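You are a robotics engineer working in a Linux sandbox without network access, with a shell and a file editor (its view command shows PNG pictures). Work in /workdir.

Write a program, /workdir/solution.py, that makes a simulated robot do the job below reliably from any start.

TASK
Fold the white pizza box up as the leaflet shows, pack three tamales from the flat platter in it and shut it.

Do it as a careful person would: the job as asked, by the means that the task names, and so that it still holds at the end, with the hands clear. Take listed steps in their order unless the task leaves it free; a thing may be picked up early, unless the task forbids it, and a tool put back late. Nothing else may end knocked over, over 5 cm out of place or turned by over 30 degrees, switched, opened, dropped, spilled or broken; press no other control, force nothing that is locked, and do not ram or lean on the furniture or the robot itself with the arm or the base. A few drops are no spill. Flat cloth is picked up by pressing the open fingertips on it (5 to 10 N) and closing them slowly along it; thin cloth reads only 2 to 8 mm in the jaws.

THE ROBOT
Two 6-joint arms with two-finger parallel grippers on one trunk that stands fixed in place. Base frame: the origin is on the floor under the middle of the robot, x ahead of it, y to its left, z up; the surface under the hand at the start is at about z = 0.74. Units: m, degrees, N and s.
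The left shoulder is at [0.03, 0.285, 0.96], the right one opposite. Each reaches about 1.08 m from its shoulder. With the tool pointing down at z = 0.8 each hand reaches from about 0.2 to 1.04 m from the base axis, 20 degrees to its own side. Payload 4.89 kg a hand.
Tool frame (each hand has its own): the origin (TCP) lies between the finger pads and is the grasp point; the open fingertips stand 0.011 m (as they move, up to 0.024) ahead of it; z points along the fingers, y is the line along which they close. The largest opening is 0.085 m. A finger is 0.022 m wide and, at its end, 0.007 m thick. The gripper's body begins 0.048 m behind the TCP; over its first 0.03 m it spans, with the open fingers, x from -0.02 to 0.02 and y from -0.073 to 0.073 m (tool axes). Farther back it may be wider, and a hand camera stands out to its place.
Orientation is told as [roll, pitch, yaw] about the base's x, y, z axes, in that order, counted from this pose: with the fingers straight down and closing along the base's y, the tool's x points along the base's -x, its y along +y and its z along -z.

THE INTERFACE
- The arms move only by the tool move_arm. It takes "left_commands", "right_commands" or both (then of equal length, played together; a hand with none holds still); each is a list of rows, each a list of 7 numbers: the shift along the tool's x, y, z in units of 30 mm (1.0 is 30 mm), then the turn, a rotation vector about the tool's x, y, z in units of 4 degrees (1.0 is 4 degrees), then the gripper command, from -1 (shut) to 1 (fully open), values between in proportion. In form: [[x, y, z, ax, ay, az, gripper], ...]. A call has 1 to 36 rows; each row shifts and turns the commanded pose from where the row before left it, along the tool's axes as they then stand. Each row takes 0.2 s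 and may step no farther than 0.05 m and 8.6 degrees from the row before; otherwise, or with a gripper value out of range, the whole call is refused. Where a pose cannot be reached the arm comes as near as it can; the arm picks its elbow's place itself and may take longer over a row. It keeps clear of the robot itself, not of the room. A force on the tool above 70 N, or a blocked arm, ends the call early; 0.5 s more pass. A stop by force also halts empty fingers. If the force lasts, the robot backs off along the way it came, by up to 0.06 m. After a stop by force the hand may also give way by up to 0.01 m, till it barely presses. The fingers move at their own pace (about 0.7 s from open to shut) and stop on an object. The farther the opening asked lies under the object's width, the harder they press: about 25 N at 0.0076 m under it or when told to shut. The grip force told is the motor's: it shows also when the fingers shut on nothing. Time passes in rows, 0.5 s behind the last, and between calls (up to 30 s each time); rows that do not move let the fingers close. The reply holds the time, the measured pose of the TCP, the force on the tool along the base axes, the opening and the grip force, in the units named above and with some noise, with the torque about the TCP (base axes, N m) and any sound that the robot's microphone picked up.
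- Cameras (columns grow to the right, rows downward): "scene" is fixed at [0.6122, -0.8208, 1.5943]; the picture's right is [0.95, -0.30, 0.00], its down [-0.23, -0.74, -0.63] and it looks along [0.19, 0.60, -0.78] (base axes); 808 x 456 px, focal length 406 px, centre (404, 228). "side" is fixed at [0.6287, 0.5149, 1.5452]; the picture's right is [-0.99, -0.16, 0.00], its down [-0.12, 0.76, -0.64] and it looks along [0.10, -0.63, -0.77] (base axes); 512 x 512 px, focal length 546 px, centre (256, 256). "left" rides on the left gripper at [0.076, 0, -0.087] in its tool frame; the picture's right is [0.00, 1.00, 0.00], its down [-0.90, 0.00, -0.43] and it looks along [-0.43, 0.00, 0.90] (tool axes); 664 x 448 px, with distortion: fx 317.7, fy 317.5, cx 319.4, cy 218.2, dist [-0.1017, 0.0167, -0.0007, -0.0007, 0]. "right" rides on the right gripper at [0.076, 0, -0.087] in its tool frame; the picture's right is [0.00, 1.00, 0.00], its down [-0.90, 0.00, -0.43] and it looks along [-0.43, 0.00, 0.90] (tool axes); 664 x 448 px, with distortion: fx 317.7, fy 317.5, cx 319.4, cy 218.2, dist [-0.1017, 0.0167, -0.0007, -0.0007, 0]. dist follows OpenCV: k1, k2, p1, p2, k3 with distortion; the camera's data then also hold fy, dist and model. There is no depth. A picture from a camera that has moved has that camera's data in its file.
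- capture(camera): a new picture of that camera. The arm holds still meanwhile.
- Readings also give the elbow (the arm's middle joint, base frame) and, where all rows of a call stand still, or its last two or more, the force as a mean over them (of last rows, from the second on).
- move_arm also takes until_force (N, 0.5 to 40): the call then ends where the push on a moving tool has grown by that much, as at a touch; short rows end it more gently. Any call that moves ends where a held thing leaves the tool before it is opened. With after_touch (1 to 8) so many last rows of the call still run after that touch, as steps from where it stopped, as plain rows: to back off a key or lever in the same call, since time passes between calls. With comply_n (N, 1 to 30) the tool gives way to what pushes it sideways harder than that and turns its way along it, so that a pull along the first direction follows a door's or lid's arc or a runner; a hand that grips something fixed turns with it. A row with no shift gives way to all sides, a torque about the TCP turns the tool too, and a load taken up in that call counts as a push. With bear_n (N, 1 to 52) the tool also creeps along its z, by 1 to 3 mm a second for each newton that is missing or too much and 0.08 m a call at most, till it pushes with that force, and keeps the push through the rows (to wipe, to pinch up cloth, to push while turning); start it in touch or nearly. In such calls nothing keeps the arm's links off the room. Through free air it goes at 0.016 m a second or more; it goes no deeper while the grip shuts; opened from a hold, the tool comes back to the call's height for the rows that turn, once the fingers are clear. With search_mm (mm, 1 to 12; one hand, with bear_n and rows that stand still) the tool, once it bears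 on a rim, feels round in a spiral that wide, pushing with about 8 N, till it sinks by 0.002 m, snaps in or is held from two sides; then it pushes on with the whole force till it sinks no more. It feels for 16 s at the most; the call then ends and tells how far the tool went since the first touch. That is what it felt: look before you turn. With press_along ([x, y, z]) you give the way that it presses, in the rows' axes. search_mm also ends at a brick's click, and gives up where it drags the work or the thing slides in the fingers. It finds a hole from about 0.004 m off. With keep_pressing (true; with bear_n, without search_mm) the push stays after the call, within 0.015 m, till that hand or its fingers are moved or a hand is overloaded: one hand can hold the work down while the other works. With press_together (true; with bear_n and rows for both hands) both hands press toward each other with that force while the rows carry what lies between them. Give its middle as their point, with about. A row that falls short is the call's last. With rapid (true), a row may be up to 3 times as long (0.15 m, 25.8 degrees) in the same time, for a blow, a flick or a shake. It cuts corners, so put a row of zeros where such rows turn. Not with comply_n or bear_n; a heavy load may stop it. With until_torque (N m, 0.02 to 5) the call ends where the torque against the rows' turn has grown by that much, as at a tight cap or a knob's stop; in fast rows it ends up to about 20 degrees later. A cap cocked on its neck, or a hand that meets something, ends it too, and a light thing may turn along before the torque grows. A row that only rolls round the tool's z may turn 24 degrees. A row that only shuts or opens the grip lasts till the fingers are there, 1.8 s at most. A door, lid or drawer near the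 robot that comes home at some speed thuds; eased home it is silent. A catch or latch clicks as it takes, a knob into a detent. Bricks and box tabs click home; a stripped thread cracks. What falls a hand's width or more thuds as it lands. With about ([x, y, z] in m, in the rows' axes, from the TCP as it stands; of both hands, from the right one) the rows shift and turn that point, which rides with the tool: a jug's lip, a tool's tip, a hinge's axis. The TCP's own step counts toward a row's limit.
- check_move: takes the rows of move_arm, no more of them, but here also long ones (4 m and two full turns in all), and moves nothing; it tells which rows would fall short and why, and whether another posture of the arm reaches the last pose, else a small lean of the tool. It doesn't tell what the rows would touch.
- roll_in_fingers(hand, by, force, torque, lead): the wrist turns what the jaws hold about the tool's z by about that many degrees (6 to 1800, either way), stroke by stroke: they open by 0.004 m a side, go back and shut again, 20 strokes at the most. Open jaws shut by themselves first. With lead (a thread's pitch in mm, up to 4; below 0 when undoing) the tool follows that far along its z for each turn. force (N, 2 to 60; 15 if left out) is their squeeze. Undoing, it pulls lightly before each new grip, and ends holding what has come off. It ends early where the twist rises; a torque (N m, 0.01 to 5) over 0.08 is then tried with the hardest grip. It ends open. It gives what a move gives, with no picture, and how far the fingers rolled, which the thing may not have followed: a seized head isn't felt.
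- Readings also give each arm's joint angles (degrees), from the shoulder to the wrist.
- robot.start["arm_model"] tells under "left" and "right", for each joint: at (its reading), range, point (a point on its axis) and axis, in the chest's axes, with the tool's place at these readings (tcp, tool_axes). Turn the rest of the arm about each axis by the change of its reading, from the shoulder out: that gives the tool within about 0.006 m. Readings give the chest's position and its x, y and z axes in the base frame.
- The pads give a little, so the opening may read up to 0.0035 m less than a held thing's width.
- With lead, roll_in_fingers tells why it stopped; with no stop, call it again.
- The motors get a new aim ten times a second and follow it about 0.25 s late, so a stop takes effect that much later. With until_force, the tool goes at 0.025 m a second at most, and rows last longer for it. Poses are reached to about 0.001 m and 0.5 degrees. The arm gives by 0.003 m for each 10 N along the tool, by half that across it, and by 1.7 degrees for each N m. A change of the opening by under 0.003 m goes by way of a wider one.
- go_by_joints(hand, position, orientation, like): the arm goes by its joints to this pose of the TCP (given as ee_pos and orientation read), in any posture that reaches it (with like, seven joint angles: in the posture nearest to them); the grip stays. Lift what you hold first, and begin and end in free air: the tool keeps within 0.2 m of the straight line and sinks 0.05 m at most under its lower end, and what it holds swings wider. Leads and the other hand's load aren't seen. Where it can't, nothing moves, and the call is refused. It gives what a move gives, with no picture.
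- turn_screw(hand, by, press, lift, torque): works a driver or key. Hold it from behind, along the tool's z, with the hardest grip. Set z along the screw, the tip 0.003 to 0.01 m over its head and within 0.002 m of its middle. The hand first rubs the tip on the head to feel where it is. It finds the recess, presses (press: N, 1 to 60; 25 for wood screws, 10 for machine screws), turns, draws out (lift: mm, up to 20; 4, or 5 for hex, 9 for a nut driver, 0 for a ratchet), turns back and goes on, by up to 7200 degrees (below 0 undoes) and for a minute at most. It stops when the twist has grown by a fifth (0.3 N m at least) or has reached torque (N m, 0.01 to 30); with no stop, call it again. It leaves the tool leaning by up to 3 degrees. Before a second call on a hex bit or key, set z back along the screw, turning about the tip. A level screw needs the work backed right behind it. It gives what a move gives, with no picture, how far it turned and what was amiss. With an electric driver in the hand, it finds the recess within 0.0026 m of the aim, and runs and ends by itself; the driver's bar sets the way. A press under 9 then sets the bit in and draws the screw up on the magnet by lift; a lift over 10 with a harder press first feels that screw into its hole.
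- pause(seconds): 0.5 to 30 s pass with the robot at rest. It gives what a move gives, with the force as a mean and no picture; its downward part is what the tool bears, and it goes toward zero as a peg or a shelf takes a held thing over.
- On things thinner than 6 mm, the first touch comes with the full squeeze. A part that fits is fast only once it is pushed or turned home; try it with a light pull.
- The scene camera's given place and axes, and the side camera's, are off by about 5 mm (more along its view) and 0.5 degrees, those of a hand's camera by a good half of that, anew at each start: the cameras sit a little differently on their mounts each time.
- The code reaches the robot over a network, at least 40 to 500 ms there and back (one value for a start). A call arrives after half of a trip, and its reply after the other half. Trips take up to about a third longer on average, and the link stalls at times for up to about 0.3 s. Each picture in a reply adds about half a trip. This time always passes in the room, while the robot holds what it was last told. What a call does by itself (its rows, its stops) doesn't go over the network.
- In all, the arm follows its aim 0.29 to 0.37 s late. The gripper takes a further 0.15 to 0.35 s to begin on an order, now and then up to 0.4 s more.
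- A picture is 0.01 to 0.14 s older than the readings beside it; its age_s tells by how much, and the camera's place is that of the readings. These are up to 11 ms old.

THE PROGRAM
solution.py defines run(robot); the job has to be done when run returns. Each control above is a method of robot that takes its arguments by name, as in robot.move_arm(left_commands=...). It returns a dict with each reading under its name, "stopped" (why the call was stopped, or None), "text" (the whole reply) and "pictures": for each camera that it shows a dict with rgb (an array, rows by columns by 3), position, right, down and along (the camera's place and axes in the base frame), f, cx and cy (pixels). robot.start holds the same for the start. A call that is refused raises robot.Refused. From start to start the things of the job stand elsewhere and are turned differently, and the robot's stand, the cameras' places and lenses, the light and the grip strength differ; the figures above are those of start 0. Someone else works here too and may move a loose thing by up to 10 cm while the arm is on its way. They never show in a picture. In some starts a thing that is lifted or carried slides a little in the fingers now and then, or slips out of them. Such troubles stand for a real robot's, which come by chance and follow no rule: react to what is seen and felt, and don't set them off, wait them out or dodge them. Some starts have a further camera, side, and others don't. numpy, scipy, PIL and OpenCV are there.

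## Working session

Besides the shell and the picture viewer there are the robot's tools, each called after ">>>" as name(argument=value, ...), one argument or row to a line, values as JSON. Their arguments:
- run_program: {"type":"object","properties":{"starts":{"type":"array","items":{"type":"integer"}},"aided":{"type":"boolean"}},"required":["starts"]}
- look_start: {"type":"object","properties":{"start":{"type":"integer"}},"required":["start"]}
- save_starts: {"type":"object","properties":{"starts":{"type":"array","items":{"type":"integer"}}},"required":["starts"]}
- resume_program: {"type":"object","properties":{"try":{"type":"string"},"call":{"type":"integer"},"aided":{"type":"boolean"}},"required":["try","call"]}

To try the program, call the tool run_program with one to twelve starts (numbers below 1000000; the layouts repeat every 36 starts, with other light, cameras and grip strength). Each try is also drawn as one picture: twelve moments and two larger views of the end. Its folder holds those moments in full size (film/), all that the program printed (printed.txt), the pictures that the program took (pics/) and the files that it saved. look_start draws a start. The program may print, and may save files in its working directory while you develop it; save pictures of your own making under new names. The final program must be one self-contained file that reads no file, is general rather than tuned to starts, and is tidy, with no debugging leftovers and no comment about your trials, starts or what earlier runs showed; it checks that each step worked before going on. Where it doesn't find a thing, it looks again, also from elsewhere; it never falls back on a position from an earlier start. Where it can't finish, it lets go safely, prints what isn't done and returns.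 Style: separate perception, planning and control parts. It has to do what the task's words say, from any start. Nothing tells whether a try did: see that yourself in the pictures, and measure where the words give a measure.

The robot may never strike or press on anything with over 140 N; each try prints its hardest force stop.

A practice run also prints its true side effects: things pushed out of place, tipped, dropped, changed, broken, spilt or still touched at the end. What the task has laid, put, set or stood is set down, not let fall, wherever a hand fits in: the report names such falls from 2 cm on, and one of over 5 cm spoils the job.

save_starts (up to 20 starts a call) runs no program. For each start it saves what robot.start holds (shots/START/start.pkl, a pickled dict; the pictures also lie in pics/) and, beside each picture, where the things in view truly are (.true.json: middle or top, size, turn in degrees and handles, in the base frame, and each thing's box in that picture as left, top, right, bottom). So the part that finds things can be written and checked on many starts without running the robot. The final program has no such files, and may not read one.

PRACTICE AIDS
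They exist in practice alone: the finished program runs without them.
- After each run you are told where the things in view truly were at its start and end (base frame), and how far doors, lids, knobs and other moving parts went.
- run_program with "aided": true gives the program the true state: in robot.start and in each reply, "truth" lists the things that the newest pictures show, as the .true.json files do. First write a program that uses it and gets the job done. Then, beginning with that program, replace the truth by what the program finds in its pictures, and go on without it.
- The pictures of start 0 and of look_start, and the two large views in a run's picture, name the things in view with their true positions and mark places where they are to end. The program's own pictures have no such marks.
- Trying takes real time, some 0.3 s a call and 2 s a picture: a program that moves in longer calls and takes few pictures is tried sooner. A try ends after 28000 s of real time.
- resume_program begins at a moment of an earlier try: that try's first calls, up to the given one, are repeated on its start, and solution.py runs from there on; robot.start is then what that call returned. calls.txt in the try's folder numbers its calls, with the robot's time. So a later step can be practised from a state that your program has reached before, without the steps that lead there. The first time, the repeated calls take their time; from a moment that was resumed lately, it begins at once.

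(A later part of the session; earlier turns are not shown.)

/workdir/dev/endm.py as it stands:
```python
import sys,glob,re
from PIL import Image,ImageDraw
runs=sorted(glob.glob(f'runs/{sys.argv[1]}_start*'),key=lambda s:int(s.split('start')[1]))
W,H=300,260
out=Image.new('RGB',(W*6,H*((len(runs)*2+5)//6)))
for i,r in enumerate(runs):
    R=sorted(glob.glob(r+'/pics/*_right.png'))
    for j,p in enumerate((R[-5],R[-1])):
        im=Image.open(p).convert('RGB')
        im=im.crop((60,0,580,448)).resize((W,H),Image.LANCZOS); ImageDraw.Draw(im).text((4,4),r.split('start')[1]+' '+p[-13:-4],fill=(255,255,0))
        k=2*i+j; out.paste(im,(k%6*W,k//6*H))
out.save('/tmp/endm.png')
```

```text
truly, at the start (base frame, m): white pizza box middle [0.775, -0.036, 0.741], turned -148.0 degrees; tamale middle [0.908, 0.3, 0.759], turned -170.0 degrees; white pizza box inside top [0.776, -0.038, 0.743], turned -148.0 degrees; tamale middle [0.917, 0.225, 0.759], turned -175.0 degrees; tamale middle [0.926, 0.151, 0.759], turned -169.0 degrees; white pizza box right back ear middle [0.742, -0.196, 0.741], turned to 0.0 degrees (shut 90.0, open 0.0); white pizza box right side middle [0.679, -0.097, 0.741], turned to 0.0 degrees (shut 90.0, open 0.0); white pizza box right lid wing middle [0.812, -0.29, 0.741], turned to 0.0 degrees (shut 90.0, open 0.0); white pizza box back wall middle [0.838, -0.137, 0.741], turned to -0.0 degrees (shut 90.0, open 0.0); white pizza box lid middle [0.898, -0.232, 0.741], turned to 0.0 degrees (shut 90.0, open 0.0); white pizza box right front ear middle [0.617, 0.003, 0.741], turned to -0.0 degrees (shut 90.0, open 0.0); white pizza box lid flap middle [0.955, -0.324, 0.741], turned to 0.0 degrees (shut 90.0, open 0.0); white pizza box left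 back ear middle [0.933, -0.076, 0.741], turned to 0.0 degrees (shut 90.0, open 0.0); white pizza box front wall middle [0.712, 0.064, 0.741], turned to -0.0 degrees (shut 90.0, open 0.0); white pizza box left lid wing middle [0.987, -0.181, 0.741], turned to 0.0 degrees (shut 90.0, open 0.0); white pizza box left side middle [0.871, 0.024, 0.741], turned to 0.0 degrees (shut 90.0, open 0.0)
truly, at the end (base frame, m): white pizza box middle [0.717, -0.088, 0.741], turned 180.0 degrees; tamale middle [0.721, -0.044, 0.754], turned 179.0 degrees; tamale middle [0.717, -0.09, 0.754], turned 180.0 degrees; tamale middle [0.718, -0.146, 0.754], turned -180.0 degrees; white pizza box wall top middle [0.717, 0.001, 0.795], turned to 90.3 degrees (shut 90.0, open 0.0); white pizza box back wall middle [0.716, -0.18, 0.768], turned to 87.7 degrees (shut 90.0, open 0.0); white pizza box front wall middle [0.717, 0.004, 0.768], turned to 89.5 degrees (shut 90.0, open 0.0); white pizza box inner wall middle [0.717, -0.003, 0.768], turned to 88.9 degrees (shut 90.0, open 0.0); white pizza box left back ear middle [0.774, -0.177, 0.768], turned to 89.5 degrees (shut 90.0, open 0.0); white pizza box lid flap middle [0.717, -0.008, 0.767], turned to 85.8 degrees (shut 90.0, open 0.0); white pizza box lid middle [0.717, -0.095, 0.792], turned to 94.0 degrees (shut 90.0, open 0.0); white pizza box left front ear middle [0.775, 0.0, 0.768], turned to 89.6 degrees (shut 90.0, open 0.0); white pizza box right lid wing middle [0.635, -0.092, 0.771], turned to 91.9 degrees (shut 90.0, open 0.0); white pizza box right side middle [0.63, -0.087, 0.768], turned to 89.7 degrees (shut 90.0, open 0.0); white pizza box left lid wing middle [0.797, -0.092, 0.771], turned to 93.7 degrees (shut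 90.0, open 0.0); white pizza box left side middle [0.803, -0.088, 0.768], turned to 89.6 degrees (shut 90.0, open 0.0)
truly, parts that move: white pizza box right back ear turns from 90 (shut) to 0 (open) degrees: 0 at the start, -50.9 to 158.7 on the way, 89.5 at the end; white pizza box right side turns from 90 (shut) to 0 (open) degrees: 0 at the start, 0 to 152.7 on the way, 89.7 at the end; white pizza box right lid wing turns from 90 (shut) to 0 (open) degrees: 0 at the start, 0 to 162.9 on the way, 91.9 at the end; white pizza box back wall turns from 90 (shut) to 0 (open) degrees: -0 at the start, -1.1 to 90.5 on the way, 87.7 at the end; white pizza box lid turns from 90 (shut) to 0 (open) degrees: 0 at the start, -1.5 to 94 on the way, 94 at the end; white pizza box right front ear turns from 90 (shut) to 0 (open) degrees: -0 at the start, -51 to 157.9 on the way, 89.6 at the end; white pizza box lid flap turns from 90 (shut) to 0 (open) degrees: 0 at the start, 0 to 105.9 on the way, 85.8 at the end; white pizza box left back ear turns from 90 (shut) to 0 (open) degrees: 0 at the start, -29.4 to 158.5 on the way, 89.5 at the end
The box is folded, packed and shut.

start 2229: the program ran to its end; ended at 717 s after 363 calls; force stops 0; side effects: none; picture: runs/040_start2229/film.png
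truly, at the start (base frame, m): white pizza box middle [0.74, -0.155, 0.741], turned -178.0 degrees; tamale middle [0.783, 0.27, 0.759], turned -125.0 degrees; white pizza box inside top [0.74, -0.157, 0.743], turned -178.0 degrees; tamale middle [0.901, 0.178, 0.759], turned -124.0 degrees; tamale middle [0.842, 0.224, 0.759], turned -130.0 degrees; white pizza box right side middle [0.627, -0.158, 0.741], turned to 0.0 degrees (shut 90.0, open 0.0); white pizza box right back ear middle [0.631, -0.276, 0.741], turned to 0.0 degrees (shut 90.0, open 0.0); white pizza box right front ear middle [0.624, -0.041, 0.741], turned to -0.0 degrees (shut 90.0, open 0.0); white pizza box right lid wing middle [0.644, -0.392, 0.741], turned to 0.0 degrees (shut 90.0, open 0.0); white pizza box back wall middle [0.743, -0.273, 0.741], turned to -0.0 degrees (shut 90.0, open 0.0); flat platter middle [0.842, 0.224, 0.744], turned -128.0 degrees; white pizza box front wall middle [0.737, -0.037, 0.741], turned to -0.0 degrees (shut 90.0, open 0.0); white pizza box wall top middle [0.737, -0.007, 0.741], turned to -0.0 degrees (shut 90.0, open 0.0); white pizza box lid middle [0.746, -0.386, 0.741], turned to 0.0 degrees (shut 90.0, open 0.0); white pizza box inner wall middle [0.736, 0.022, 0.741], turned to -0.0 degrees (shut 90.0, open 0.0); white pizza box left side middle [0.854, -0.152, 0.741], turned to 0.0 degrees (shut 90.0, open 0.0)
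truly, at the end (base frame, m): white pizza box middle [0.673, -0.091, 0.741], turned 180.0 degrees; tamale middle [0.675, -0.039, 0.754], turned 180.0 degrees; white pizza box inside top [0.673, -0.092, 0.743], turned 180.0 degrees; tamale middle [0.672, -0.093, 0.754], turned -179.0 degrees; tamale middle [0.674, -0.149, 0.754], turned 179.0 degrees; white pizza box wall top middle [0.673, -0.002, 0.795], turned to 88.3 degrees (shut 90.0, open 0.0); white pizza box back wall middle [0.673, -0.183, 0.768], turned to 87.7 degrees (shut 90.0, open 0.0); white pizza box right back ear middle [0.615, -0.179, 0.768], turned to 89.6 degrees (shut 90.0, open 0.0); white pizza box left back ear middle [0.73, -0.179, 0.768], turned to 89.6 degrees (shut 90.0, open 0.0); white pizza box front wall middle [0.674, 0.001, 0.768], turned to 89.5 degrees (shut 90.0, open 0.0); white pizza box inner wall middle [0.673, -0.006, 0.769], turned to 90.9 degrees (shut 90.0, open 0.0); white pizza box right front ear middle [0.616, -0.002, 0.768], turned to 89.6 degrees (shut 90.0, open 0.0); white pizza box lid flap middle [0.673, -0.01, 0.767], turned to 85.8 degrees (shut 90.0, open 0.0); white pizza box lid middle [0.673, -0.098, 0.792], turned to 94.0 degrees (shut 90.0, open 0.0); white pizza box left front ear middle [0.731, -0.003, 0.768], turned to 89.6 degrees (shut 90.0, open 0.0); white pizza box right lid wing middle [0.592, -0.094, 0.771], turned to 91.6 degrees (shut 90.0, open 0.0)
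truly, parts that move: white pizza box right side turns from 90 (shut) to 0 (open) degrees: 0 at the start, 0 to 153.1 on the way, 89.5 at the end; white pizza box right back ear turns from 90 (shut) to 0 (open) degrees: 0 at the start, -52.4 to 160.8 on the way, 89.6 at the end; white pizza box right front ear turns from 90 (shut) to 0 (open) degrees: -0 at the start, -52.4 to 161.9 on the way, 89.6 at the end; white pizza box right lid wing turns from 90 (shut) to 0 (open) degrees: 0 at the start, 0 to 159.2 on the way, 91.6 at the end; white pizza box back wall turns from 90 (shut) to 0 (open) degrees: -0 at the start, -0.7 to 90.5 on the way, 87.7 at the end; white pizza box front wall turns from 90 (shut) to 0 (open) degrees: -0 at the start, -0 to 89.9 on the way, 89.5 at the end; white pizza box wall top turns from 90 (shut) to 0 (open) degrees: -0 at the start, -0.7 to 97.4 on the way, 88.3 at the end; white pizza box lid turns from 90 (shut) to 0 (open) degrees: 0 at the start, -1.3 to 94 on the way, 94 at the end
Trouble in locking the front wall: the edge doesn't lift
Trouble in locking the front wall: a hand met something on the way down
The box is folded, packed and shut.

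start 2266: the program ran to its end; ended at 696 s after 325 calls; force stops 0; side effects: none; picture: runs/040_start2266/film.png
truly, at the start (base frame, m): white pizza box middle [0.789, -0.215, 0.741], turned 166.0 degrees; tamale middle [0.829, 0.145, 0.759], turned 85.0 degrees; white pizza box inside top [0.789, -0.217, 0.743], turned 166.0 degrees; tamale middle [0.755, 0.154, 0.759], turned 80.0 degrees; tamale middle [0.681, 0.164, 0.759], turned 86.0 degrees; white pizza box right back ear middle [0.651, -0.302, 0.741], turned to 0.0 degrees (shut 90.0, open 0.0); white pizza box back wall middle [0.761, -0.33, 0.741], turned to -0.0 degrees (shut 90.0, open 0.0); white pizza box right side middle [0.679, -0.188, 0.741], turned to 0.0 degrees (shut 90.0, open 0.0); white pizza box right lid wing middle [0.633, -0.418, 0.741], turned to 0.0 degrees (shut 90.0, open 0.0); white pizza box lid middle [0.734, -0.44, 0.741], turned to 0.0 degrees (shut 90.0, open 0.0); flat platter middle [0.755, 0.154, 0.744], turned 82.0 degrees; white pizza box left back ear middle [0.871, -0.356, 0.741], turned to 0.0 degrees (shut 90.0, open 0.0); white pizza box left side middle [0.899, -0.242, 0.741], turned to 0.0 degrees (shut 90.0, open 0.0); white pizza box left lid wing middle [0.833, -0.468, 0.741], turned to 0.0 degrees (shut 90.0, open 0.0); white pizza box right front ear middle [0.708, -0.074, 0.741], turned to -0.0 degrees (shut 90.0, open 0.0); white pizza box front wall middle [0.818, -0.1, 0.741], turned to -0.0 degrees (shut 90.0, open 0.0)
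truly, at the end (base frame, m): white pizza box middle [0.671, -0.09, 0.741], turned 180.0 degrees; tamale middle [0.67, -0.041, 0.754], turned 180.0 degrees; white pizza box inside top [0.671, -0.092, 0.743], turned 180.0 degrees; tamale middle [0.668, -0.094, 0.754], turned -179.0 degrees; tamale middle [0.668, -0.15, 0.754], turned -180.0 degrees; white pizza box wall top middle [0.671, -0.002, 0.795], turned to 88.1 degrees (shut 90.0, open 0.0); white pizza box back wall middle [0.671, -0.183, 0.768], turned to 87.7 degrees (shut 90.0, open 0.0); white pizza box right back ear middle [0.613, -0.179, 0.768], turned to 89.6 degrees (shut 90.0, open 0.0); white pizza box left back ear middle [0.728, -0.179, 0.768], turned to 89.6 degrees (shut 90.0, open 0.0); white pizza box front wall middle [0.671, 0.001, 0.768], turned to 89.5 degrees (shut 90.0, open 0.0); flat platter middle [0.755, 0.154, 0.744], turned 82.0 degrees; white pizza box inner wall middle [0.671, -0.006, 0.769], turned to 91.2 degrees (shut 90.0, open 0.0); white pizza box lid middle [0.671, -0.098, 0.792], turned to 93.7 degrees (shut 90.0, open 0.0); white pizza box right front ear middle [0.613, -0.002, 0.768], turned to 89.6 degrees (shut 90.0, open 0.0); white pizza box lid flap middle [0.671, -0.01, 0.768], turned to 86.1 degrees (shut 90.0, open 0.0); white pizza box left front ear middle [0.728, -0.002, 0.768], turned to 89.6 degrees (shut 90.0, open 0.0)
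truly, parts that move: white pizza box right back ear turns from 90 (shut) to 0 (open) degrees: 0 at the start, -47.9 to 158.3 on the way, 89.6 at the end; white pizza box back wall turns from 90 (shut) to 0 (open) degrees: -0 at the start, -0.9 to 90.5 on the way, 87.7 at the end; white pizza box right side turns from 90 (shut) to 0 (open) degrees: 0 at the start, 0 to 151.8 on the way, 89.5 at the end; white pizza box right lid wing turns from 90 (shut) to 0 (open) degrees: 0 at the start, 0 to 165.7 on the way, 91.7 at the end; white pizza box lid turns from 90 (shut) to 0 (open) degrees: 0 at the start, -1.4 to 93.7 on the way, 93.7 at the end; white pizza box left back ear turns from 90 (shut) to 0 (open) degrees: 0 at the start, -26.7 to 158.6 on the way, 89.6 at the end; white pizza box left side turns from 90 (shut) to 0 (open) degrees: 0 at the start, 0 to 146 on the way, 89.5 at the end; white pizza box left lid wing turns from 90 (shut) to 0 (open) degrees: 0 at the start, 0 to 160.5 on the way, 93.3 at the end
The box is folded, packed and shut.

start 2303: the program ran to its end; ended at 675 s after 325 calls; force stops 0; side effects: none; picture: runs/040_start2303/film.png
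truly, at the start (base frame, m): white pizza box middle [0.788, -0.103, 0.741], turned 143.0 degrees; tamale middle [0.722, 0.166, 0.759], turned -30.0 degrees; white pizza box inside top [0.787, -0.104, 0.743], turned 143.0 degrees; tamale middle [0.804, 0.292, 0.759], turned -29.0 degrees; tamale middle [0.763, 0.229, 0.759], turned -35.0 degrees; white pizza box lid middle [0.647, -0.286, 0.741], turned to -0.0 degrees (shut 90.0, open 0.0); white pizza box back wall middle [0.716, -0.196, 0.741], turned to -0.0 degrees (shut 90.0, open 0.0); white pizza box right lid wing middle [0.563, -0.226, 0.741], turned to 0.0 degrees (shut 90.0, open 0.0); white pizza box left lid wing middle [0.727, -0.351, 0.741], turned to 0.0 degrees (shut 90.0, open 0.0); white pizza box lid flap middle [0.581, -0.372, 0.741], turned to 0.0 degrees (shut 90.0, open 0.0); white pizza box right back ear middle [0.627, -0.127, 0.741], turned to 0.0 degrees (shut 90.0, open 0.0); white pizza box left back ear middle [0.806, -0.265, 0.741], turned to 0.0 degrees (shut 90.0, open 0.0); flat platter middle [0.763, 0.229, 0.744], turned -33.0 degrees; white pizza box right side middle [0.698, -0.034, 0.741], turned to 0.0 degrees (shut 90.0, open 0.0); white pizza box left side middle [0.878, -0.171, 0.741], turned to -0.0 degrees (shut 90.0, open 0.0); white pizza box front wall middle [0.86, -0.009, 0.741], turned to -0.0 degrees (shut 90.0, open 0.0)
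truly, at the end (base frame, m): white pizza box middle [0.717, -0.089, 0.741], turned 179.0 degrees; tamale middle [0.723, -0.044, 0.754], turned -1.0 degrees; white pizza box inside top [0.717, -0.09, 0.743], turned 179.0 degrees; tamale middle [0.721, -0.096, 0.754], turned -1.0 degrees; tamale middle [0.719, -0.148, 0.754], turned -1.0 degrees; white pizza box wall top middle [0.719, 0.0, 0.795], turned to 87.9 degrees (shut 90.0, open 0.0); white pizza box right back ear middle [0.659, -0.176, 0.768], turned to 89.5 degrees (shut 90.0, open 0.0); white pizza box back wall middle [0.716, -0.181, 0.768], turned to 87.7 degrees (shut 90.0, open 0.0); white pizza box right front ear middle [0.661, 0.001, 0.768], turned to 89.6 degrees (shut 90.0, open 0.0); white pizza box front wall middle [0.719, 0.003, 0.768], turned to 89.5 degrees (shut 90.0, open 0.0); white pizza box inner wall middle [0.719, -0.004, 0.769], turned to 91.3 degrees (shut 90.0, open 0.0); white pizza box left back ear middle [0.774, -0.178, 0.768], turned to 89.6 degrees (shut 90.0, open 0.0); white pizza box lid flap middle [0.719, -0.008, 0.767], turned to 85.6 degrees (shut 90.0, open 0.0); white pizza box lid middle [0.717, -0.096, 0.792], turned to 94.2 degrees (shut 90.0, open 0.0); flat platter middle [0.763, 0.229, 0.744], turned -33.0 degrees; white pizza box left front ear middle [0.776, -0.001, 0.768], turned to 89.6 degrees (shut 90.0, open 0.0)
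truly, parts that move: white pizza box lid turns from 90 (shut) to 0 (open) degrees: -0 at the start, -1.4 to 94.2 on the way, 94.2 at the end; white pizza box back wall turns from 90 (shut) to 0 (open) degrees: -0 at the start, -0.9 to 90.5 on the way, 87.7 at the end; white pizza box right lid wing turns from 90 (shut) to 0 (open) degrees: 0 at the start, 0 to 163.6 on the way, 92.2 at the end; white pizza box left lid wing turns from 90 (shut) to 0 (open) degrees: 0 at the start, 0 to 161.1 on the way, 93.7 at the end; white pizza box lid flap turns from 90 (shut) to 0 (open) degrees: 0 at the start, 0 to 105 on the way, 85.6 at the end; white pizza box right back ear turns from 90 (shut) to 0 (open) degrees: 0 at the start, -57.1 to 160.5 on the way, 89.5 at the end; white pizza box left back ear turns from 90 (shut) to 0 (open) degrees: 0 at the start, -27.9 to 156.8 on the way, 89.6 at the end; white pizza box right side turns from 90 (shut) to 0 (open) degrees: 0 at the start, 0 to 154.5 on the way, 89.6 at the end
The box is folded, packed and shut.
```

```bash
cd /workdir && python3 dev/endm.py 040; cat runs/040_*/printed.txt | sort | uniq -c; ls runs/040_start2081 runs/040_start2081/film | head -40; grep -n -i "force\b\|stopped\|70" runs/040_start2081/calls.txt | head -20; ls src dev; wc -l src/*.py
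```

```text
     12 The box is folded, packed and shut.
      1 Trouble in locking the front wall: a hand met something on the way down
      1 Trouble in locking the front wall: the edge doesn't lift
runs/040_start2081:
calls.txt
film
film.png
pics
printed.txt
solution.py

runs/040_start2081/film:
00_0s.png
01_25s.png
02_61s.png
03_89s.png
04_115s.png
05_150s.png
06_217s.png
07_275s.png
08_341s.png
09_432s.png
10_598s.png
11_667s.png
70:70 131.6 s move_arm
91:91 170.9 s move_arm
170:170 345.7 s move_arm
270:270 550.5 s move_arm
281:281 570.1 s move_arm
dev:
base.py
devkit.py
e1.py
e10.py
e11.py
e12.py
e13.py
e14.py
e15.py
e2.py
e3.py
e4.py
e5.py
e6.py
e7.py
e8.py
e9.py
ed.py
edges.py
endm.py
fz.py
geo.py
hook.py
job.py
kin.py
layouts.pkl
lfull.py
lk.py
lr.py
lsim.py
lt.py
mont.py
rect.py
s1.pkl
s2.pkl
s3.pkl
s4.pkl
s5.pkl
s6.pkl
steps.py
sv.py
t1.py
t2.py
t3.py
t4.py
t5.py
t6.py
t7.py
t8.py
v1.py
v2.py
v3.py
v4.py
v5.py
v6.py
vl.py
vt.py
x1.py
x2.py

src:
a_geometry.py
b_box.py
c_perception.py
d_planning.py
e_control.py
f_job.py
  107 src/a_geometry.py
  108 src/b_box.py
  335 src/c_perception.py
  274 src/d_planning.py
  147 src/e_control.py
  533 src/f_job.py
 1504 total
```

View /tmp/endm.png

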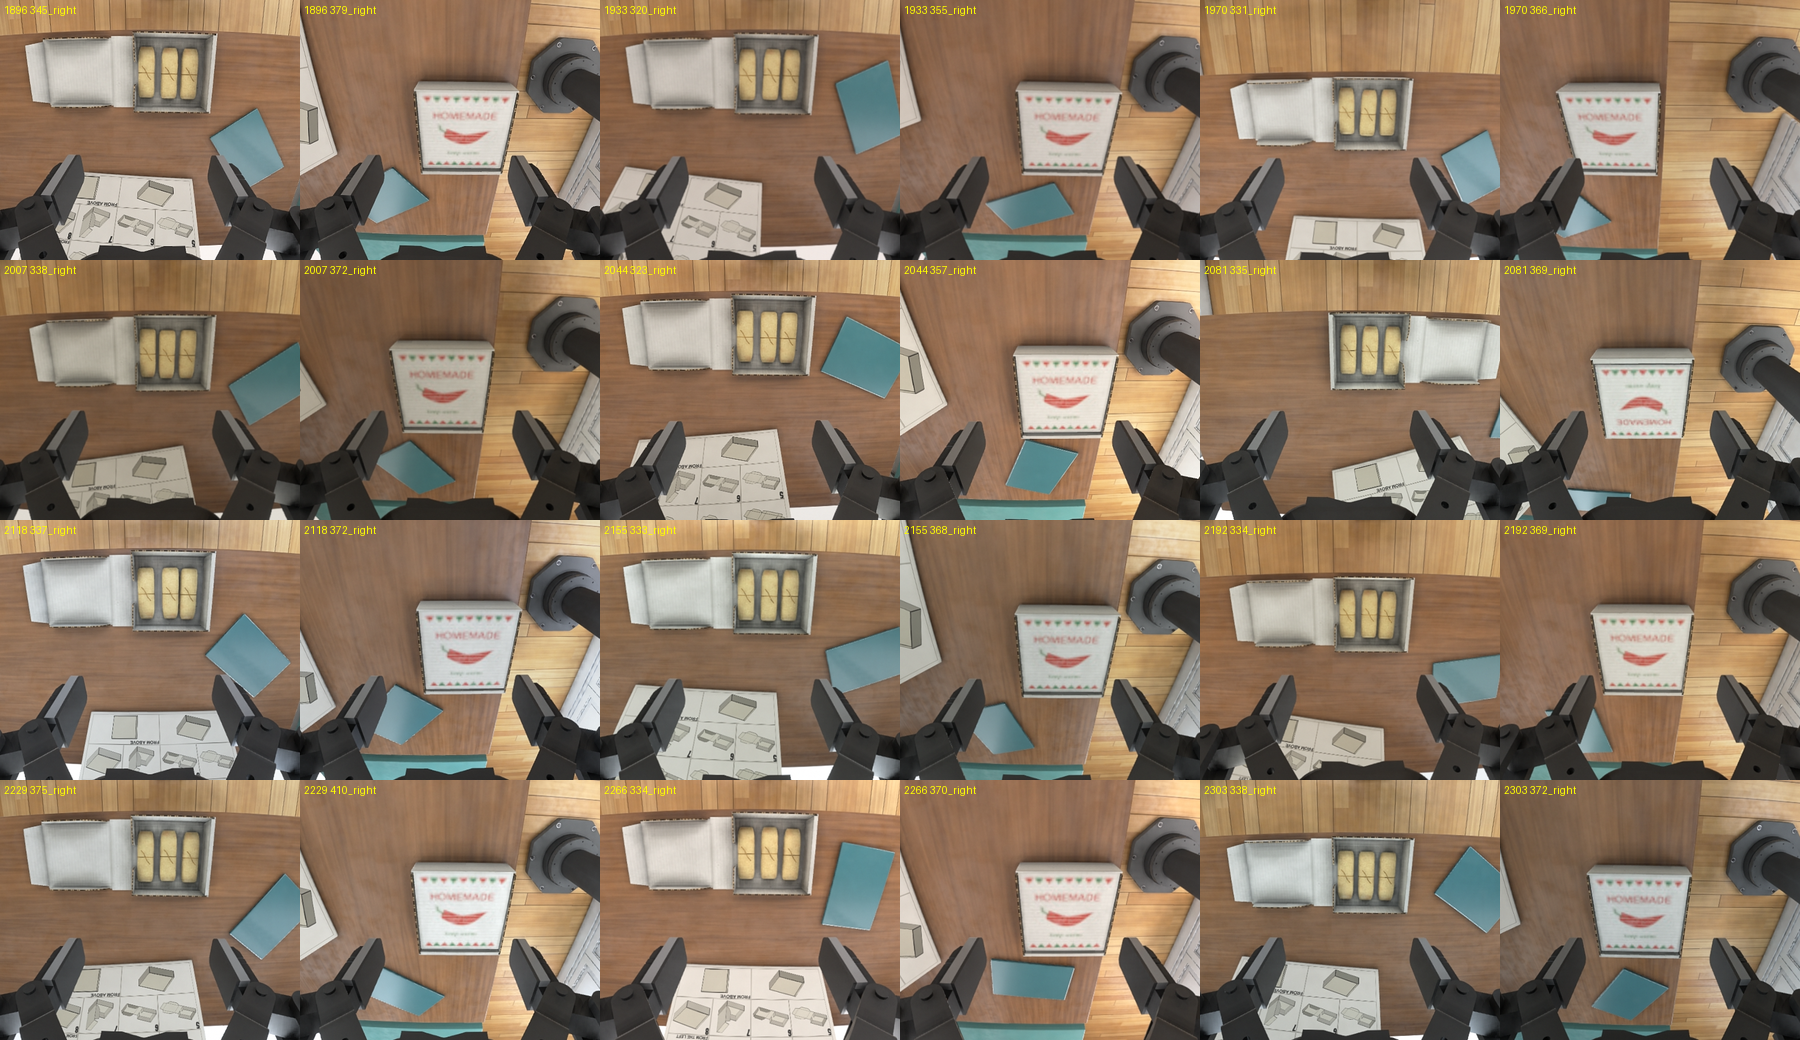

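```bash
cd /workdir && cat src/e_control.py src/f_job.py
```

```text
# ========================================================================= control

def between(start, goal, count):
    """Poses at even steps from one pose to another."""
    swing = Rotation.from_matrix(start[1].T @ goal[1]).as_rotvec()
    return [(start[0] + (goal[0] - start[0]) * t, start[1] @ Rotation.from_rotvec(swing * t).as_matrix(), goal[2])
            for t in np.arange(1, count + 1) / count]


class Arms:
    """Moves both hands through poses given in the base frame."""

    ROWS_PER_CALL = 36
    STIFFNESS = 1.65  # N per mm

    def __init__(self, robot):
        self.robot = robot
        self.reading, self.clicks, self.last_moved = robot.start, 0, HANDS
        self.aim = {h: (*self.measured(h), self.opening(h)) for h in HANDS}

    def measured(self, hand):
        axes = Rotation.from_euler("xyz", self.reading[hand + "_orientation"], degrees=True)
        return np.array(self.reading[hand + "_ee_pos"]), axes.as_matrix() @ TOOL_DOWN

    def opening(self, hand):
        return 1000 * self.reading[hand + "_opening"]

    def force(self, hand):
        return np.array(self.reading[hand + "_ft_force"])

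    def adopt(self, hand):
        """Count further rows from where the hand really is."""
        self.aim[hand] = (*self.measured(hand), self.aim[hand][2])

    def wait(self, seconds):
        self._note(self.robot.pause(seconds=seconds))

    def raised(self, hand, mm):
        position, axes, opening = self.aim[hand]
        return position + UP * mm / 1000, axes, opening

    def go(self, hand, *poses, exact=False, **options):
        return self.move({hand: list(poses)}, exact=[hand] if exact else [], **options)

    def travel(self, goals):
        """Both hands go straight through free air, and arrive together."""
        count = max(len(self._subdivide(hand, [goal], 40.0, False)) for hand, goal in goals.items())
        self.move({hand: between(self.aim[hand], goal, count) for hand, goal in goals.items()})

    def descend(self, goals):
        """The hands come down to poses at which they should touch nothing yet."""
        if self.move({hand: [goal] for hand, goal in goals.items()}, step=10, exact=goals, until_force=8):
            raise Trouble("a hand met something on the way down")

    def press(self, hand, pose_at, force):
        """From just over the card, goes on through the poses given for each height till the hand presses with that force."""
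        self.go(hand, pose_at(CARD - 0.7 * force / self.STIFFNESS), step=2.5)
        self.go(hand, self.raised(hand, -np.clip((force - self.force(hand)[2]) / 2.2, -5, 8)), step=1.5)

    def ease(self, hand):
        """Takes the pressure off the card, but stays just over it."""
        self.go(hand, (self.measured(hand)[0] + UP * 0.004, *self.aim[hand][1:]), step=4)

    def move(self, ways, step=45.0, exact=(), carrying=False, **options):
        """Play the hands' lists of poses together, in rows of at most `step` mm.

        Long rows end a millimetre or two off, so the hands named in `exact` end with short ones.
        Returns whether a touch asked for with until_force ended the move.
        """
        self.last_moved = tuple(ways)
        steps = step if isinstance(step, dict) else dict.fromkeys(ways, step)
        paths = {h: self._subdivide(h, poses, steps[h], h in exact) for h, poses in ways.items()}
        if self._play(paths, carrying, options):
            return True
        astray = [h for h in ways if h in exact and np.linalg.norm(self.force(h)) < 2.5
                  and np.linalg.norm(self.measured(h)[0] - self.aim[h][0]) > 0.0014]
        if astray:
            goals = {h: self.aim[h] for h in astray}
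            self.aim.update({h: (self.measured(h)[0], *goals[h][1:]) for h in astray})
            self._play({h: self._subdivide(h, [goals[h]], 3.0, True) for h in astray}, carrying, {})
        return False

    def _note(self, reply):
        self.reading = reply
        self.clicks += str(reply.get("heard")).count("click")

    def _play(self, paths, carrying, options, resumes=2):
        count = max(map(len, paths.values()))
        paths = {h: path + path[-1:] * (count - len(path)) for h, path in paths.items()}
        for first in range(0, count, self.ROWS_PER_CALL):
            part = {h: path[first:first + self.ROWS_PER_CALL] for h, path in paths.items()}
            self._note(self.robot.move_arm(**{h + "_commands": self._rows(h, path) for h, path in part.items()}, **options))
            self.aim.update({h: path[-1] for h, path in part.items()})
            stopped = self.reading["stopped"] or self._fell_short()
            if not stopped:
                continue
            wanted = dict(self.aim)
            for hand in HANDS:
                self.adopt(hand)
            if "until_force" in options and "as was asked" in stopped:
                return True
            row = re.search(r"row (\d+)", stopped)
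            if not (row and resumes and self._is_harmless(stopped, paths, carrying)):
                raise Trouble(stopped)
            rest = {h: path[min(count, first + int(row[1])) - 1:] for h, path in paths.items()}
            wanted.update({h: path[0] for h, path in rest.items()})
            self._play({h: self._subdivide(h, [wanted[h]], 3.0, False) for h in HANDS}, carrying, {}, 0)
            return self._play(rest, carrying, options, resumes - 1)
        return False

    def _is_harmless(self, stopped, moving, carrying):
        """A panel that slid off the fingers is no reason to give up a move, nor a passing jolt on a hand at rest."""
        if "left the tool" in stopped:
            return not carrying
        return any(f"({h} hand)" in stopped for h in HANDS if h not in moving) and \
            max(np.linalg.norm(self.force(h)) for h in HANDS) < 12

    def _fell_short(self):
        return next((f"{key}: {text}" for key, text in self.reading.items()
                     if isinstance(text, str) and key != "text" and "short by" in text), None)

    def _subdivide(self, hand, poses, step, exact, step_degrees=8.4):
        path = []
        for start, goal in zip([self.aim[hand], *poses], poses):
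            swing = np.degrees(Rotation.from_matrix(start[1].T @ goal[1]).magnitude())
            count = max(0.5, 1000 * np.linalg.norm(goal[0] - start[0]) / step, swing / step_degrees)
            path += between(start, goal, int(np.ceil(count - 1e-6)))
        if exact:
            position = path[-1][0]
            back = next((p - position for p, _, _ in [self.aim[hand], *path][::-1]
                         if np.linalg.norm(p - position) > 0.001), UP * 0.002)
            back *= min(1.0, 0.004 / np.linalg.norm(back))
            path[-1:] = [(position + back * t, *path[-1][1:]) for t in (1.0, 0.75, 0.5, 0.25, 0.0)]
        return path

    def _rows(self, hand, path):
        position, axes, _ = self.aim[hand]
        rows = []
        for goal, goal_axes, opening in path:
            shift = axes.T @ (goal - position) / 0.03
            swing = Rotation.from_matrix(axes.T @ goal_axes).as_rotvec(degrees=True) / 4
            grip = np.clip(2 * opening / MAX_OPENING - 1, -1, 1)
            rows.append([float(x) for x in (*shift, *swing, grip)])
            position, axes = goal, goal_axes
        return rows


# ========================================================================= the job

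SINGLE, DOUBLE = (1.5, 5.5), (7.0, 13.0)  # what the jaws read on one layer of card and on the rolled wall
WALL_GRIP = 29.0  # how far over the table the fingertips hold a wall
LOCKED = {"front": 90, "top": 92, "inner": 88, **{name: 90 for name in PANELS if name[0] in ("side", "ear")}}
FRONT_ANYHOW = [{"front": a, "top": c, "inner": c} for a in range(0, 93, 4) for c in range(0, 91, 10)]
LID_LOW = [{"back": b, "lid": a} for b in range(0, 40, 3) for a in range(0, 41, 8)]
LID_ANYHOW = LID_LOW + [{"back": b, "lid": a} for b in range(40, 91, 7) for a in range(0, 97, 4)]


class Job:
    """The steps of the job.  Each one looks before it acts, checks what it did and can be taken again."""

    ATTEMPTS = 5

    def __init__(self, robot):
        self.robot = robot
        self.arms = Arms(robot)
        self.eyes = Eyes(robot, self.arms)
        self.is_surveyed = self.is_locked = False
        self.carried = None

    @property
    def plan(self):
        return Plan(self.eyes.box.frame)

    def angle(self, name):
        return self.eyes.box.angles[name]

    def steps(self):
        return [
            ("finding the box", self.survey),
            ("folding up the near side", lambda: self.fold(("side", self.plan.near), 161, 81)),
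            ("folding up the far side", lambda: self.fold(("side", -self.plan.near), 161, 81)),
            ("folding in the back ears", lambda: self.fold_ears(1, 160, 86)),
            ("folding in the front ears", lambda: self.fold_ears(-1, 159, 83)),
            ("locking the front wall", self.lock_front),
            ("folding up the near wing", lambda: self.fold(("wing", self.plan.near), 165, 90)),
            ("folding up the far wing", lambda: self.fold(("wing", -self.plan.near), 165, 90)),
            ("folding up the flap", lambda: self.fold("flap", 92, 38)),
            ("packing the first tamale", lambda: self.pack(1)),
            ("packing the second tamale", lambda: self.pack(2)),
            ("packing the third tamale", lambda: self.pack(3)),
            ("shutting the box", self.shut),
        ]

    def do(self):
        """Returns the steps that aren't done."""
        steps = self.steps()
        for number, (words, step) in enumerate(steps):
            if not self.persist(words, step):
                return [words for words, _ in steps[number:]]
        return []

    def persist(self, words, step):
        for attempt in range(self.ATTEMPTS):
            try:
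                if attempt:
                    self.let_go()
                    if self.is_surveyed:
                        self.look_over()
                    else:
                        self.arms.travel(overview(attempt))
                elif not self.is_surveyed:
                    self.arms.travel(overview())
                step()
                return True
            except (Trouble, self.robot.Refused, ValueError) as trouble:
                print(f"Trouble in {words}: {trouble}")
        return False

    def let_go(self):
        """Lays down what is carried and takes the hands clear; the one that holds the light card down goes last."""
        arms = self.arms
        for hand in HANDS:
            arms.adopt(hand)
        if self.carried and arms.opening("left") > 25:
            grip, self.carried = self.carried, None
            arms.go("left", arms.raised("left", 25), grip.taking(HOVER, 0), step=20)
            self.lower(lambda z: grip.taking(z, 0))
            self.release()
        self.carried = None
        pinching = [hand for hand in HANDS if arms.aim[hand][2] + 1.5 < arms.opening(hand)]
        for hand in sorted(HANDS, key=lambda hand: (hand not in pinching, hand not in arms.last_moved)):
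            if hand in pinching:
                arms.go(hand, *[(*arms.aim[hand][:2], 56)] * 4)
            if arms.aim[hand][0][2] < NOMINAL_HEIGHT + 0.26:
                arms.go(hand, backed_off(hand, arms.aim[hand]), step=15)
        arms.move({hand: way_out(hand, arms.aim[hand]) for hand in HANDS})

    # ---- looking

    def survey(self):
        """Finds the blank and the table's edge and height, and learns where the cameras sit."""
        arms, eyes = self.arms, self.eyes
        views = eyes.discover()
        arms.travel(side_views(eyes.box.frame.point((0, 80, 0)), 380))
        views += eyes.take()
        eyes.calibrate(views)
        plan = self.plan

        def feeler(z):
            return plan.frame.hand(20 * plan.near, 60 * plan.near, z, camera=plan.homeward)

        arms.travel({"left": plan.holder("left", -50 * plan.near, -28 * plan.near)(HOVER), "right": feeler(HOVER)})
        views += eyes.take()
        eyes.calibrate(views)
        arms.go("right", feeler(16), step=20)
        if not arms.go("right", feeler(-15), step=1.2, until_force=4):
            raise Trouble("the table isn't felt")
        height = arms.measured("right")[0][2] - tip_ahead(0) - CARD / 1000
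        arms.go("right", feeler(HOVER))
        eyes.calibrate(views + eyes.take(), height)
        self.is_surveyed = True

    def look(self):
        """Finds the box anew from where the hands are; it must lie about where they expect it."""
        before = self.eyes.box.frame
        self.eyes.track(self.eyes.take())
        if not before.is_near(self.eyes.box.frame, 15, 5):
            raise Trouble("the box has moved")

    def look_over(self, first=0):
        """Finds box and platter from above, if need be from elsewhere; returns the views."""
        eyes = self.eyes
        for number in range(first, first + 3):
            self.arms.travel(overview(number, eyes.box.frame.origin[1]))
            views = eyes.take()
            try:
                eyes.track(views, **({"reach": 240, "swing": 70} if number > first else {}))
            except Trouble:
                continue
            eyes.platter = find_platter(views, eyes.height, eyes.edge)
            return views
        raise Trouble("the box isn't found")

    # ---- placing the box

    def place_box(self):
        """Brings the box to where it is worked on, unless it lies there.  A flat blank need only come near."""
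        eyes = self.eyes
        is_flat = self.angle(("side", self.plan.near)) < 65
        for number in range(3 if is_flat else 5):
            goal = work_place(eyes.box.frame, eyes.edge, eyes.platter, self.is_locked)
            if eyes.box.frame.is_near(goal, *((60, 15) if is_flat else (16, 4))):
                return
            if number == 0 and not self.is_locked:
                goal = next_stop(eyes.box.frame, goal, eyes.platter)
            (self.drag_box if is_flat else self.carry_box)(goal)
        if not is_flat:
            raise Trouble("the box doesn't come to its place")

    def drag_box(self, goal):
        """Slides the flat blank under two pressing hands; it lags behind them."""
        arms, eyes = self.arms, self.eyes
        arms.travel({hand: holder(HOVER) for hand, holder in self.plan.draggers(eyes.edge, goal).items()})
        self.look()
        start = eyes.box.frame
        end = start.toward(goal, 1.15, 1.25)
        holders = self.plan.draggers(eyes.edge, end)
        count = int(max(np.linalg.norm(start.local(end.origin)) / 8, abs(wrap(end.yaw - start.yaw)) / 2)) + 1
        frames = [start.toward(end, t) for t in np.arange(1, count + 1) / count]
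        arms.descend({hand: holder(10) for hand, holder in holders.items()})
        arms.move({hand: [holder(-4)] for hand, holder in holders.items()}, step=4)
        eyes.expect(frame=start.toward(goal, 0.8))
        arms.move({hand: [holder(-4, frame) for frame in frames + [end]] for hand, holder in holders.items()})
        arms.move({hand: [holder(10, end), holder(HOVER, end)] for hand, holder in holders.items()})
< truncated lines 317-381 >
...ift_edge(panel)
            fold = Fold(self.plan, panel)
            there, back = fold.fold_way(peak + extra)
            ears = {name: -15 for name, (parent, *_) in PANELS.items() if parent == panel}
            self.eyes.expect({panel: least + 4, **ears}, [sweep(panel, 0, 120)])
            arms.go(fold.pusher, *there)
            arms.wait(1 if panel == "flap" else 5 + extra)
            arms.go(fold.pusher, *back)
            arms.go(fold.holding, fold.holder(8), fold.holder(HOVER))
            self.look()
        if self.angle(panel) < least - 4:
            raise Trouble(f"it springs back to {self.angle(panel):.0f} degrees")

    def fold_ears(self, end, peak, least):
        """Folds the two ears of an end in; one that stood out would jam the wall that comes up behind it."""
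        for side in (self.plan.near, -self.plan.near):
            ear = ("ear", side, end)
            for extra in (0, 4, 7):
                if self.angle(ear) < least:
                    self.place_box()
                    self.fold_ear(side, end, peak + extra)
            if self.angle(ear) < least - 8:
                raise Trouble(f"an ear springs back to {self.angle(ear):.0f} degrees")

    def fold_ear(self, side, end, peak):
        arms, ear = self.arms, ("ear", side, end)
        pusher, holding = self.plan.hand_at(end), self.plan.hand_at(-end)
        arms.travel({holding: self.plan.holder(holding, -15 * end, -24 * end)(HOVER),
                     pusher: self.plan.ear_way(side, end, peak)[0][0]})
        self.look()
        holder = self.plan.holder(holding, -15 * end, -24 * end)
        there, back = self.plan.ear_way(side, end, peak)
        arms.descend({holding: holder(10), pusher: there[1]})
        arms.press(holding, holder, 20)
        self.eyes.expect({ear: 90}, [sweep(ear, -30, 100)])
        arms.go(pusher, *there[2:], step=30)
        arms.wait(4)
        arms.go(pusher, *back)
        arms.go(holding, holder(8), holder(HOVER))
        self.look()

    def lock_front(self):
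        """Raises the front wall, rolls it over the ears and presses its tabs into their slots."""
        if self.angle("front") < 80:
            self.place_box()
            self.lift_edge("front")
            approach, rise, upright, roll = self.plan.front_way(min(90, self.curl()) if self.curl() > 25 else 0)
            self.eyes.expect(unsure=[FRONT_ANYHOW])
            for poses, step in ((approach, 45), (rise, 15), (upright, 2), (roll, 4)):
                self.arms.go(self.plan.front_hand, *poses, step=step)
            self.eyes.expect({**LOCKED, "front": 88, "top": 97, "inner": 40})
            try:
                self.eyes.track(self.eyes.take())
            finally:
                self.eyes.expect(LOCKED, [FRONT_ANYHOW])
            self.seat_tabs()
            self.level_wall()
            goal = work_place(self.eyes.box.frame, self.eyes.edge, self.eyes.platter, True)
            self.slide_box(goal, self.plan.front_hand, Plan.astride_front, DOUBLE)
        if self.angle("front") < 80:
            raise Trouble("the front wall springs open")
        self.eyes.expect(LOCKED)
        self.eyes.fixed, self.is_locked = set(LOCKED), True

    def squeeze_wall(self):
        """Pinches the rolled wall shut, rising a little so that its tabs slide along the floor to their slots."""
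        closing = [grip for grip in ((26, 18), (22, 19.5), (18, 21), (14, 22.5), (10, 24), (4, 24)) for _ in range(2)]
        grips = [(36, 24), (34, 19), (30, 17), (30, 17), *closing]
        for _ in range(3):
            self.arms.go(self.plan.front_hand, *(self.plan.astride_front(*grip) for grip in grips), step=4)
            if self.arms.opening(self.plan.front_hand) < 12:
                break
        if self.arms.opening(self.plan.front_hand) < 7:
            raise Trouble("the front wall isn't rolled over")

    def seat_tabs(self):
        """Presses the pinched wall down till both tabs click."""
        arms, plan = self.arms, self.plan
        front, presser = plan.front_hand, plan.lid_hand
        arms.clicks = 0
        arms.ease(presser)
        for _ in range(3):
            self.squeeze_wall()
            arms.go(presser, arms.raised(presser, 10), step=10)
            arms.go(presser, plan.over_front(95, 15))
            arms.go(presser, plan.over_front(80), plan.over_front(68), exact=True)
            for top, z in ((52, 24), (45, 21), (39, 18), (33, 15)):
                arms.move({presser: [plan.over_front(top)], front: [plan.astride_front(7, z)]}, {presser: 2, front: 1})
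                if arms.clicks >= 2:
                    return
            self.leave_wall()
        raise Trouble("the tabs don't click home")

    def level_wall(self):
        """Presses the wall's top level, with the pinch eased so that the card in it can settle."""
        arms, plan = self.arms, self.plan
        arms.go(plan.lid_hand, plan.over_front(64), step=6)
        arms.go(plan.front_hand, *[plan.astride_front(15, 22)] * 4, plan.astride_front(15, WALL_GRIP), step=3)
        arms.go(plan.lid_hand, plan.over_front(42), step=2)
        self.leave_wall()

    def leave_wall(self):
        arms, plan = self.arms, self.plan
        arms.go(plan.lid_hand, plan.over_front(68), step=8)
        arms.go(plan.lid_hand, plan.over_front(90), plan.over_front(110, 40))

    # ---- packing

    def pack(self, count):
        """Lays tamales in the box till `count` of them lie side by side in it."""
        for _ in range(5):
            free, tamale = self.take_stock(count)
            if tamale is None:
                return
            v = min(free, key=lambda v: abs(v - self.plan.frame.local(tamale.origin)[1]) if self.is_inside(tamale) else v)
            self.lay(self.pick(tamale, v), v)
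        raise Trouble("the tamales don't come to lie in their places")

    def is_inside(self, tamale):
        return np.all(np.abs(self.plan.frame.local(tamale.origin)[:2]) < SIDE_HINGE)

    def take_stock(self, count):
        """The free slots and the tamale to take next; None if enough are packed."""
        for number in range(3):
            views = self.look_over(number)
            before = self.eyes.box.frame
            self.place_box()
            if self.eyes.box.frame is not before:
                views = self.look_over(number)
            free, others = list(TAMALE_SLOTS), []
            for tamale in find_tamales(views, self.eyes.box, self.eyes.edge):
                u, v, _ = self.plan.frame.local(tamale.origin)
                slot = min(TAMALE_SLOTS, key=lambda slot: abs(slot - v))
                is_square = abs(wrap(2 * (tamale.yaw - self.plan.frame.yaw))) < 24
                if slot in free and is_square and abs(u) < 15 and -20 < v - slot < 12:
                    free.remove(slot)
                else:
                    others.append(tamale)
            if not free or len(TAMALE_SLOTS) - len(free) >= count and not any(map(self.is_inside, others)):
                return free, None
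            if others:
                return free, min(others, key=lambda tamale: np.linalg.norm(self.plan.frame.local(tamale.origin)))
        raise Trouble("no tamale is seen")

    def sight(self, grip):
        """Where the tamale that the left hand is over now lies."""
        eyes, aimed = self.eyes, grip.tamale
        seen = find_tamales(eyes.take(["left"]), eyes.box, eyes.edge, aimed.origin)
        if not seen:
            raise Trouble("the tamale isn't seen from near")
        tamale = min(seen, key=lambda other: np.linalg.norm(other.origin - aimed.origin))
        return Frame(tamale.origin, aimed.yaw + wrap(2 * (tamale.yaw - aimed.yaw)) / 2)

    def pick(self, tamale, v):
        """Comes over the tamale in two stages, with a look at each, and lifts it; returns the grip."""
        arms, slot = self.arms, self.plan.slot(v)
        opening = 47 if self.is_inside(tamale) else 60
        for _ in range(4):
            grip = Grip(tamale, slot)
            arms.travel({"left": grip.taking(HOVER, opening), "right": self.plan.parked("right")})
            tamale = self.sight(grip)
            if tamale.is_near(grip.tamale, 10, 8):
                grip = Grip(tamale, slot)
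                arms.go("left", grip.taking(HOVER, opening), grip.taking(55, opening), step=15, exact=True)
                tamale = self.sight(grip)
                if tamale.is_near(grip.tamale, 12, 10):
                    break
                arms.go("left", grip.taking(HOVER, opening))
        else:
            raise Trouble("the tamale isn't where the hand comes")
        if arms.go("left", grip.taking(10.5, opening), step=4, until_force=6):
            raise Trouble("a finger met something on the way down")
        self.carried = grip
        arms.go("left", *[grip.taking(10.5, 0)] * 4)
        if not 30 < arms.opening("left") < 46:
            raise Trouble("the tamale isn't in the fingers")
        arms.go("left", grip.taking(HOVER, 0), step=15, carrying=True)
        return grip

    def lay(self, grip, v):
        arms = self.arms
        arms.go("left", grip.laying(self.plan.slot(v), HOVER, 0), step=25, carrying=True)
        self.look()
        slot = self.plan.slot(v)
        arms.go("left", grip.laying(slot, HOVER, 0), grip.laying(slot, HOVER - 10, 0), step=5, exact=True, carrying=True)
        if self.lower(lambda z: grip.laying(slot, z, 0)) > 25:
            raise Trouble("the tamale rests on something")
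        self.carried = None
        self.release()

    def lower(self, pose_at):
        """Lowers the tamale till it rests; returns the height at which it does."""
        arms = self.arms
        if not arms.go("left", pose_at(20), step=5, until_force=5, carrying=True):
            arms.go("left", pose_at(-4), step=2, until_force=4, carrying=True)
        return 1000 * (arms.measured("left")[0] - pose_at(0)[0])[2]

    def release(self):
        arms = self.arms
        position, axes, _ = arms.aim["left"]
        arms.go("left", *[(position, axes, arms.opening("left") + 7)] * 4)
        arms.go("left", arms.raised("left", 30), step=6)
        arms.go("left", arms.raised("left", 45))

    # ---- shutting

    def is_shut(self):
        return self.angle("back") > 80 and self.angle("back") + self.angle("lid") > 174

    def shut(self):
        if self.is_shut():
            return
        if self.angle("back") < 80 or self.angle("lid") < 76:
            self.place_box()
            self.raise_lid()
            self.tuck_flap()
        for _ in range(2):
            self.press_lid()
            if self.is_shut():
                return
            if self.angle("lid") < 76:
                break
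        raise Trouble("the lid doesn't stay shut")

    def raise_lid(self):
        """Holds the front wall and, by the near wing, creases the back wall so that a finger gets under the lid."""
        arms, front, hand = self.arms, self.plan.front_hand, self.plan.lid_hand
        is_low = self.angle("back") < 14
        arms.travel({front: self.plan.astride_front(40, 90, -30),
                     hand: self.plan.astride_wing(self.angle("back"), self.angle("lid"), 40, 90) if is_low else self.plan.behind(380, 260)})
        self.look()
        plan, back, lid = self.plan, self.angle("back"), self.angle("lid")
        grips = {front: (plan.astride_front(0, WALL_GRIP, -30), DOUBLE)}
        if is_low:
            grips[hand] = (plan.astride_wing(back, lid, 0), SINGLE)
        arms.descend({holding: (*pose[:2], 40) for holding, (pose, _) in grips.items()})
        self.pinch(grips)
        if is_low:
            self.eyes.expect({"back": 20, "lid": 0}, [LID_LOW])
            arms.go(hand, *(plan.astride_wing(a, lid * (72 - a) / (72 - back), 0) for a in np.linspace(back, 72, 19)), step=12)
            arms.go(hand, *(plan.astride_wing(a, 0, 0) for a in range(66, 33, -6)), *[plan.astride_wing(34, 0, 40)] * 4,
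                    plan.astride_wing(34, 0, 40, 70), step=30)
            self.look()
            if self.angle("back") < 14:
                raise Trouble("the back wall doesn't come up")
            arms.go(hand, plan.behind(300, 230))

    def tuck_flap(self):
        """Swings the lid over, and bends its flap in behind the front wall while the back wall is backed."""
        arms, plan, bent = self.arms, self.plan, np.clip(self.angle("lid"), 0, 55)
        front, lid = plan.front_hand, plan.lid_hand

        def over(angles):
            return [plan.on_lid(90, a, 160 - a / 2) for a in np.maximum(angles, bent)]

        self.eyes.expect(unsure=[LID_ANYHOW])
        arms.go(lid, plan.behind(380, 140), plan.behind(380, 60), plan.behind(335, 30))
        arms.go(lid, *(plan.on_lid(a, bent, 150 + a / 9 - bent / 2) for a in range(12, 91, 6)), step=25)
        arms.go(lid, *over((5, 10)), step=15)
        arms.go(front, *[plan.astride_front(36, WALL_GRIP, -30)] * 3, plan.astride_front(36, 66, -30, -92),
                plan.astride_front(36, 80, -30, -170), plan.on_flap(58, 50, -70))
        arms.go(lid, *over(range(15, 61, 3)), step=15)
        self.eyes.expect({"back": 90, "lid": 60})
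        try:
            self.look()
        finally:
            self.eyes.expect(unsure=[LID_ANYHOW])
        plan = self.plan
        arms.go(front, plan.on_flap(60, 50, -40, 30), plan.on_flap(60, 50, 0, 20), plan.on_flap(60, 50), step=20, exact=True)
        arms.go(front, plan.on_flap(62, 58), step=3)
        arms.go(lid, arms.raised(lid, 25), plan.backstop(40, 110), plan.backstop(30), plan.backstop(0), step=30, exact=True)
        arms.go(front, *(plan.on_flap(np.interp(a, (58, 85, 104), (62, 68, 71)), a, (a - 58) / 11.5)
                         for a in np.linspace(58, 104, 9)[1:]), plan.on_flap(79, 104, 4), step=3)
        if np.linalg.norm(arms.force(front)) > 15:
            raise Trouble("the lid jams")
        arms.go(lid, plan.backstop(30), plan.backstop(30, 100))

    def press_lid(self):
        arms, plan = self.arms, self.plan
        front, lid = plan.front_hand, plan.lid_hand
        self.eyes.expect({"back": 90, "lid": 92, "flap": 88}, [LID_ANYHOW])
        arms.go(lid, plan.on_lid(90, 60, 120), plan.on_lid(90, 76, 120), step=30, exact=True)
        arms.go(lid, plan.on_lid(90, 80, 120), step=2)
        if arms.aim[front][0][2] < self.eyes.height + 0.13:
            arms.go(front, plan.on_flap(79, 104, -15), plan.on_flap(79, 104, -50, 30), step=10)
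        arms.go(lid, plan.on_lid(90, 86, 120), plan.on_lid(90, 92, 120), step=3)
        arms.go(lid, arms.raised(lid, 10), arms.raised(lid, 100), step=20)
        arms.travel(side_views(plan.frame.origin, 240))
        arms.wait(3)
        self.look()


def run(robot):
    job = Job(robot)
    undone = job.do()
    try:
        job.let_go()
    except (Trouble, robot.Refused) as trouble:
        print(f"Trouble in taking the hands clear: {trouble}")
    print("Not done: " + "; ".join(undone) if undone else "The box is folded, packed and shut.")
```

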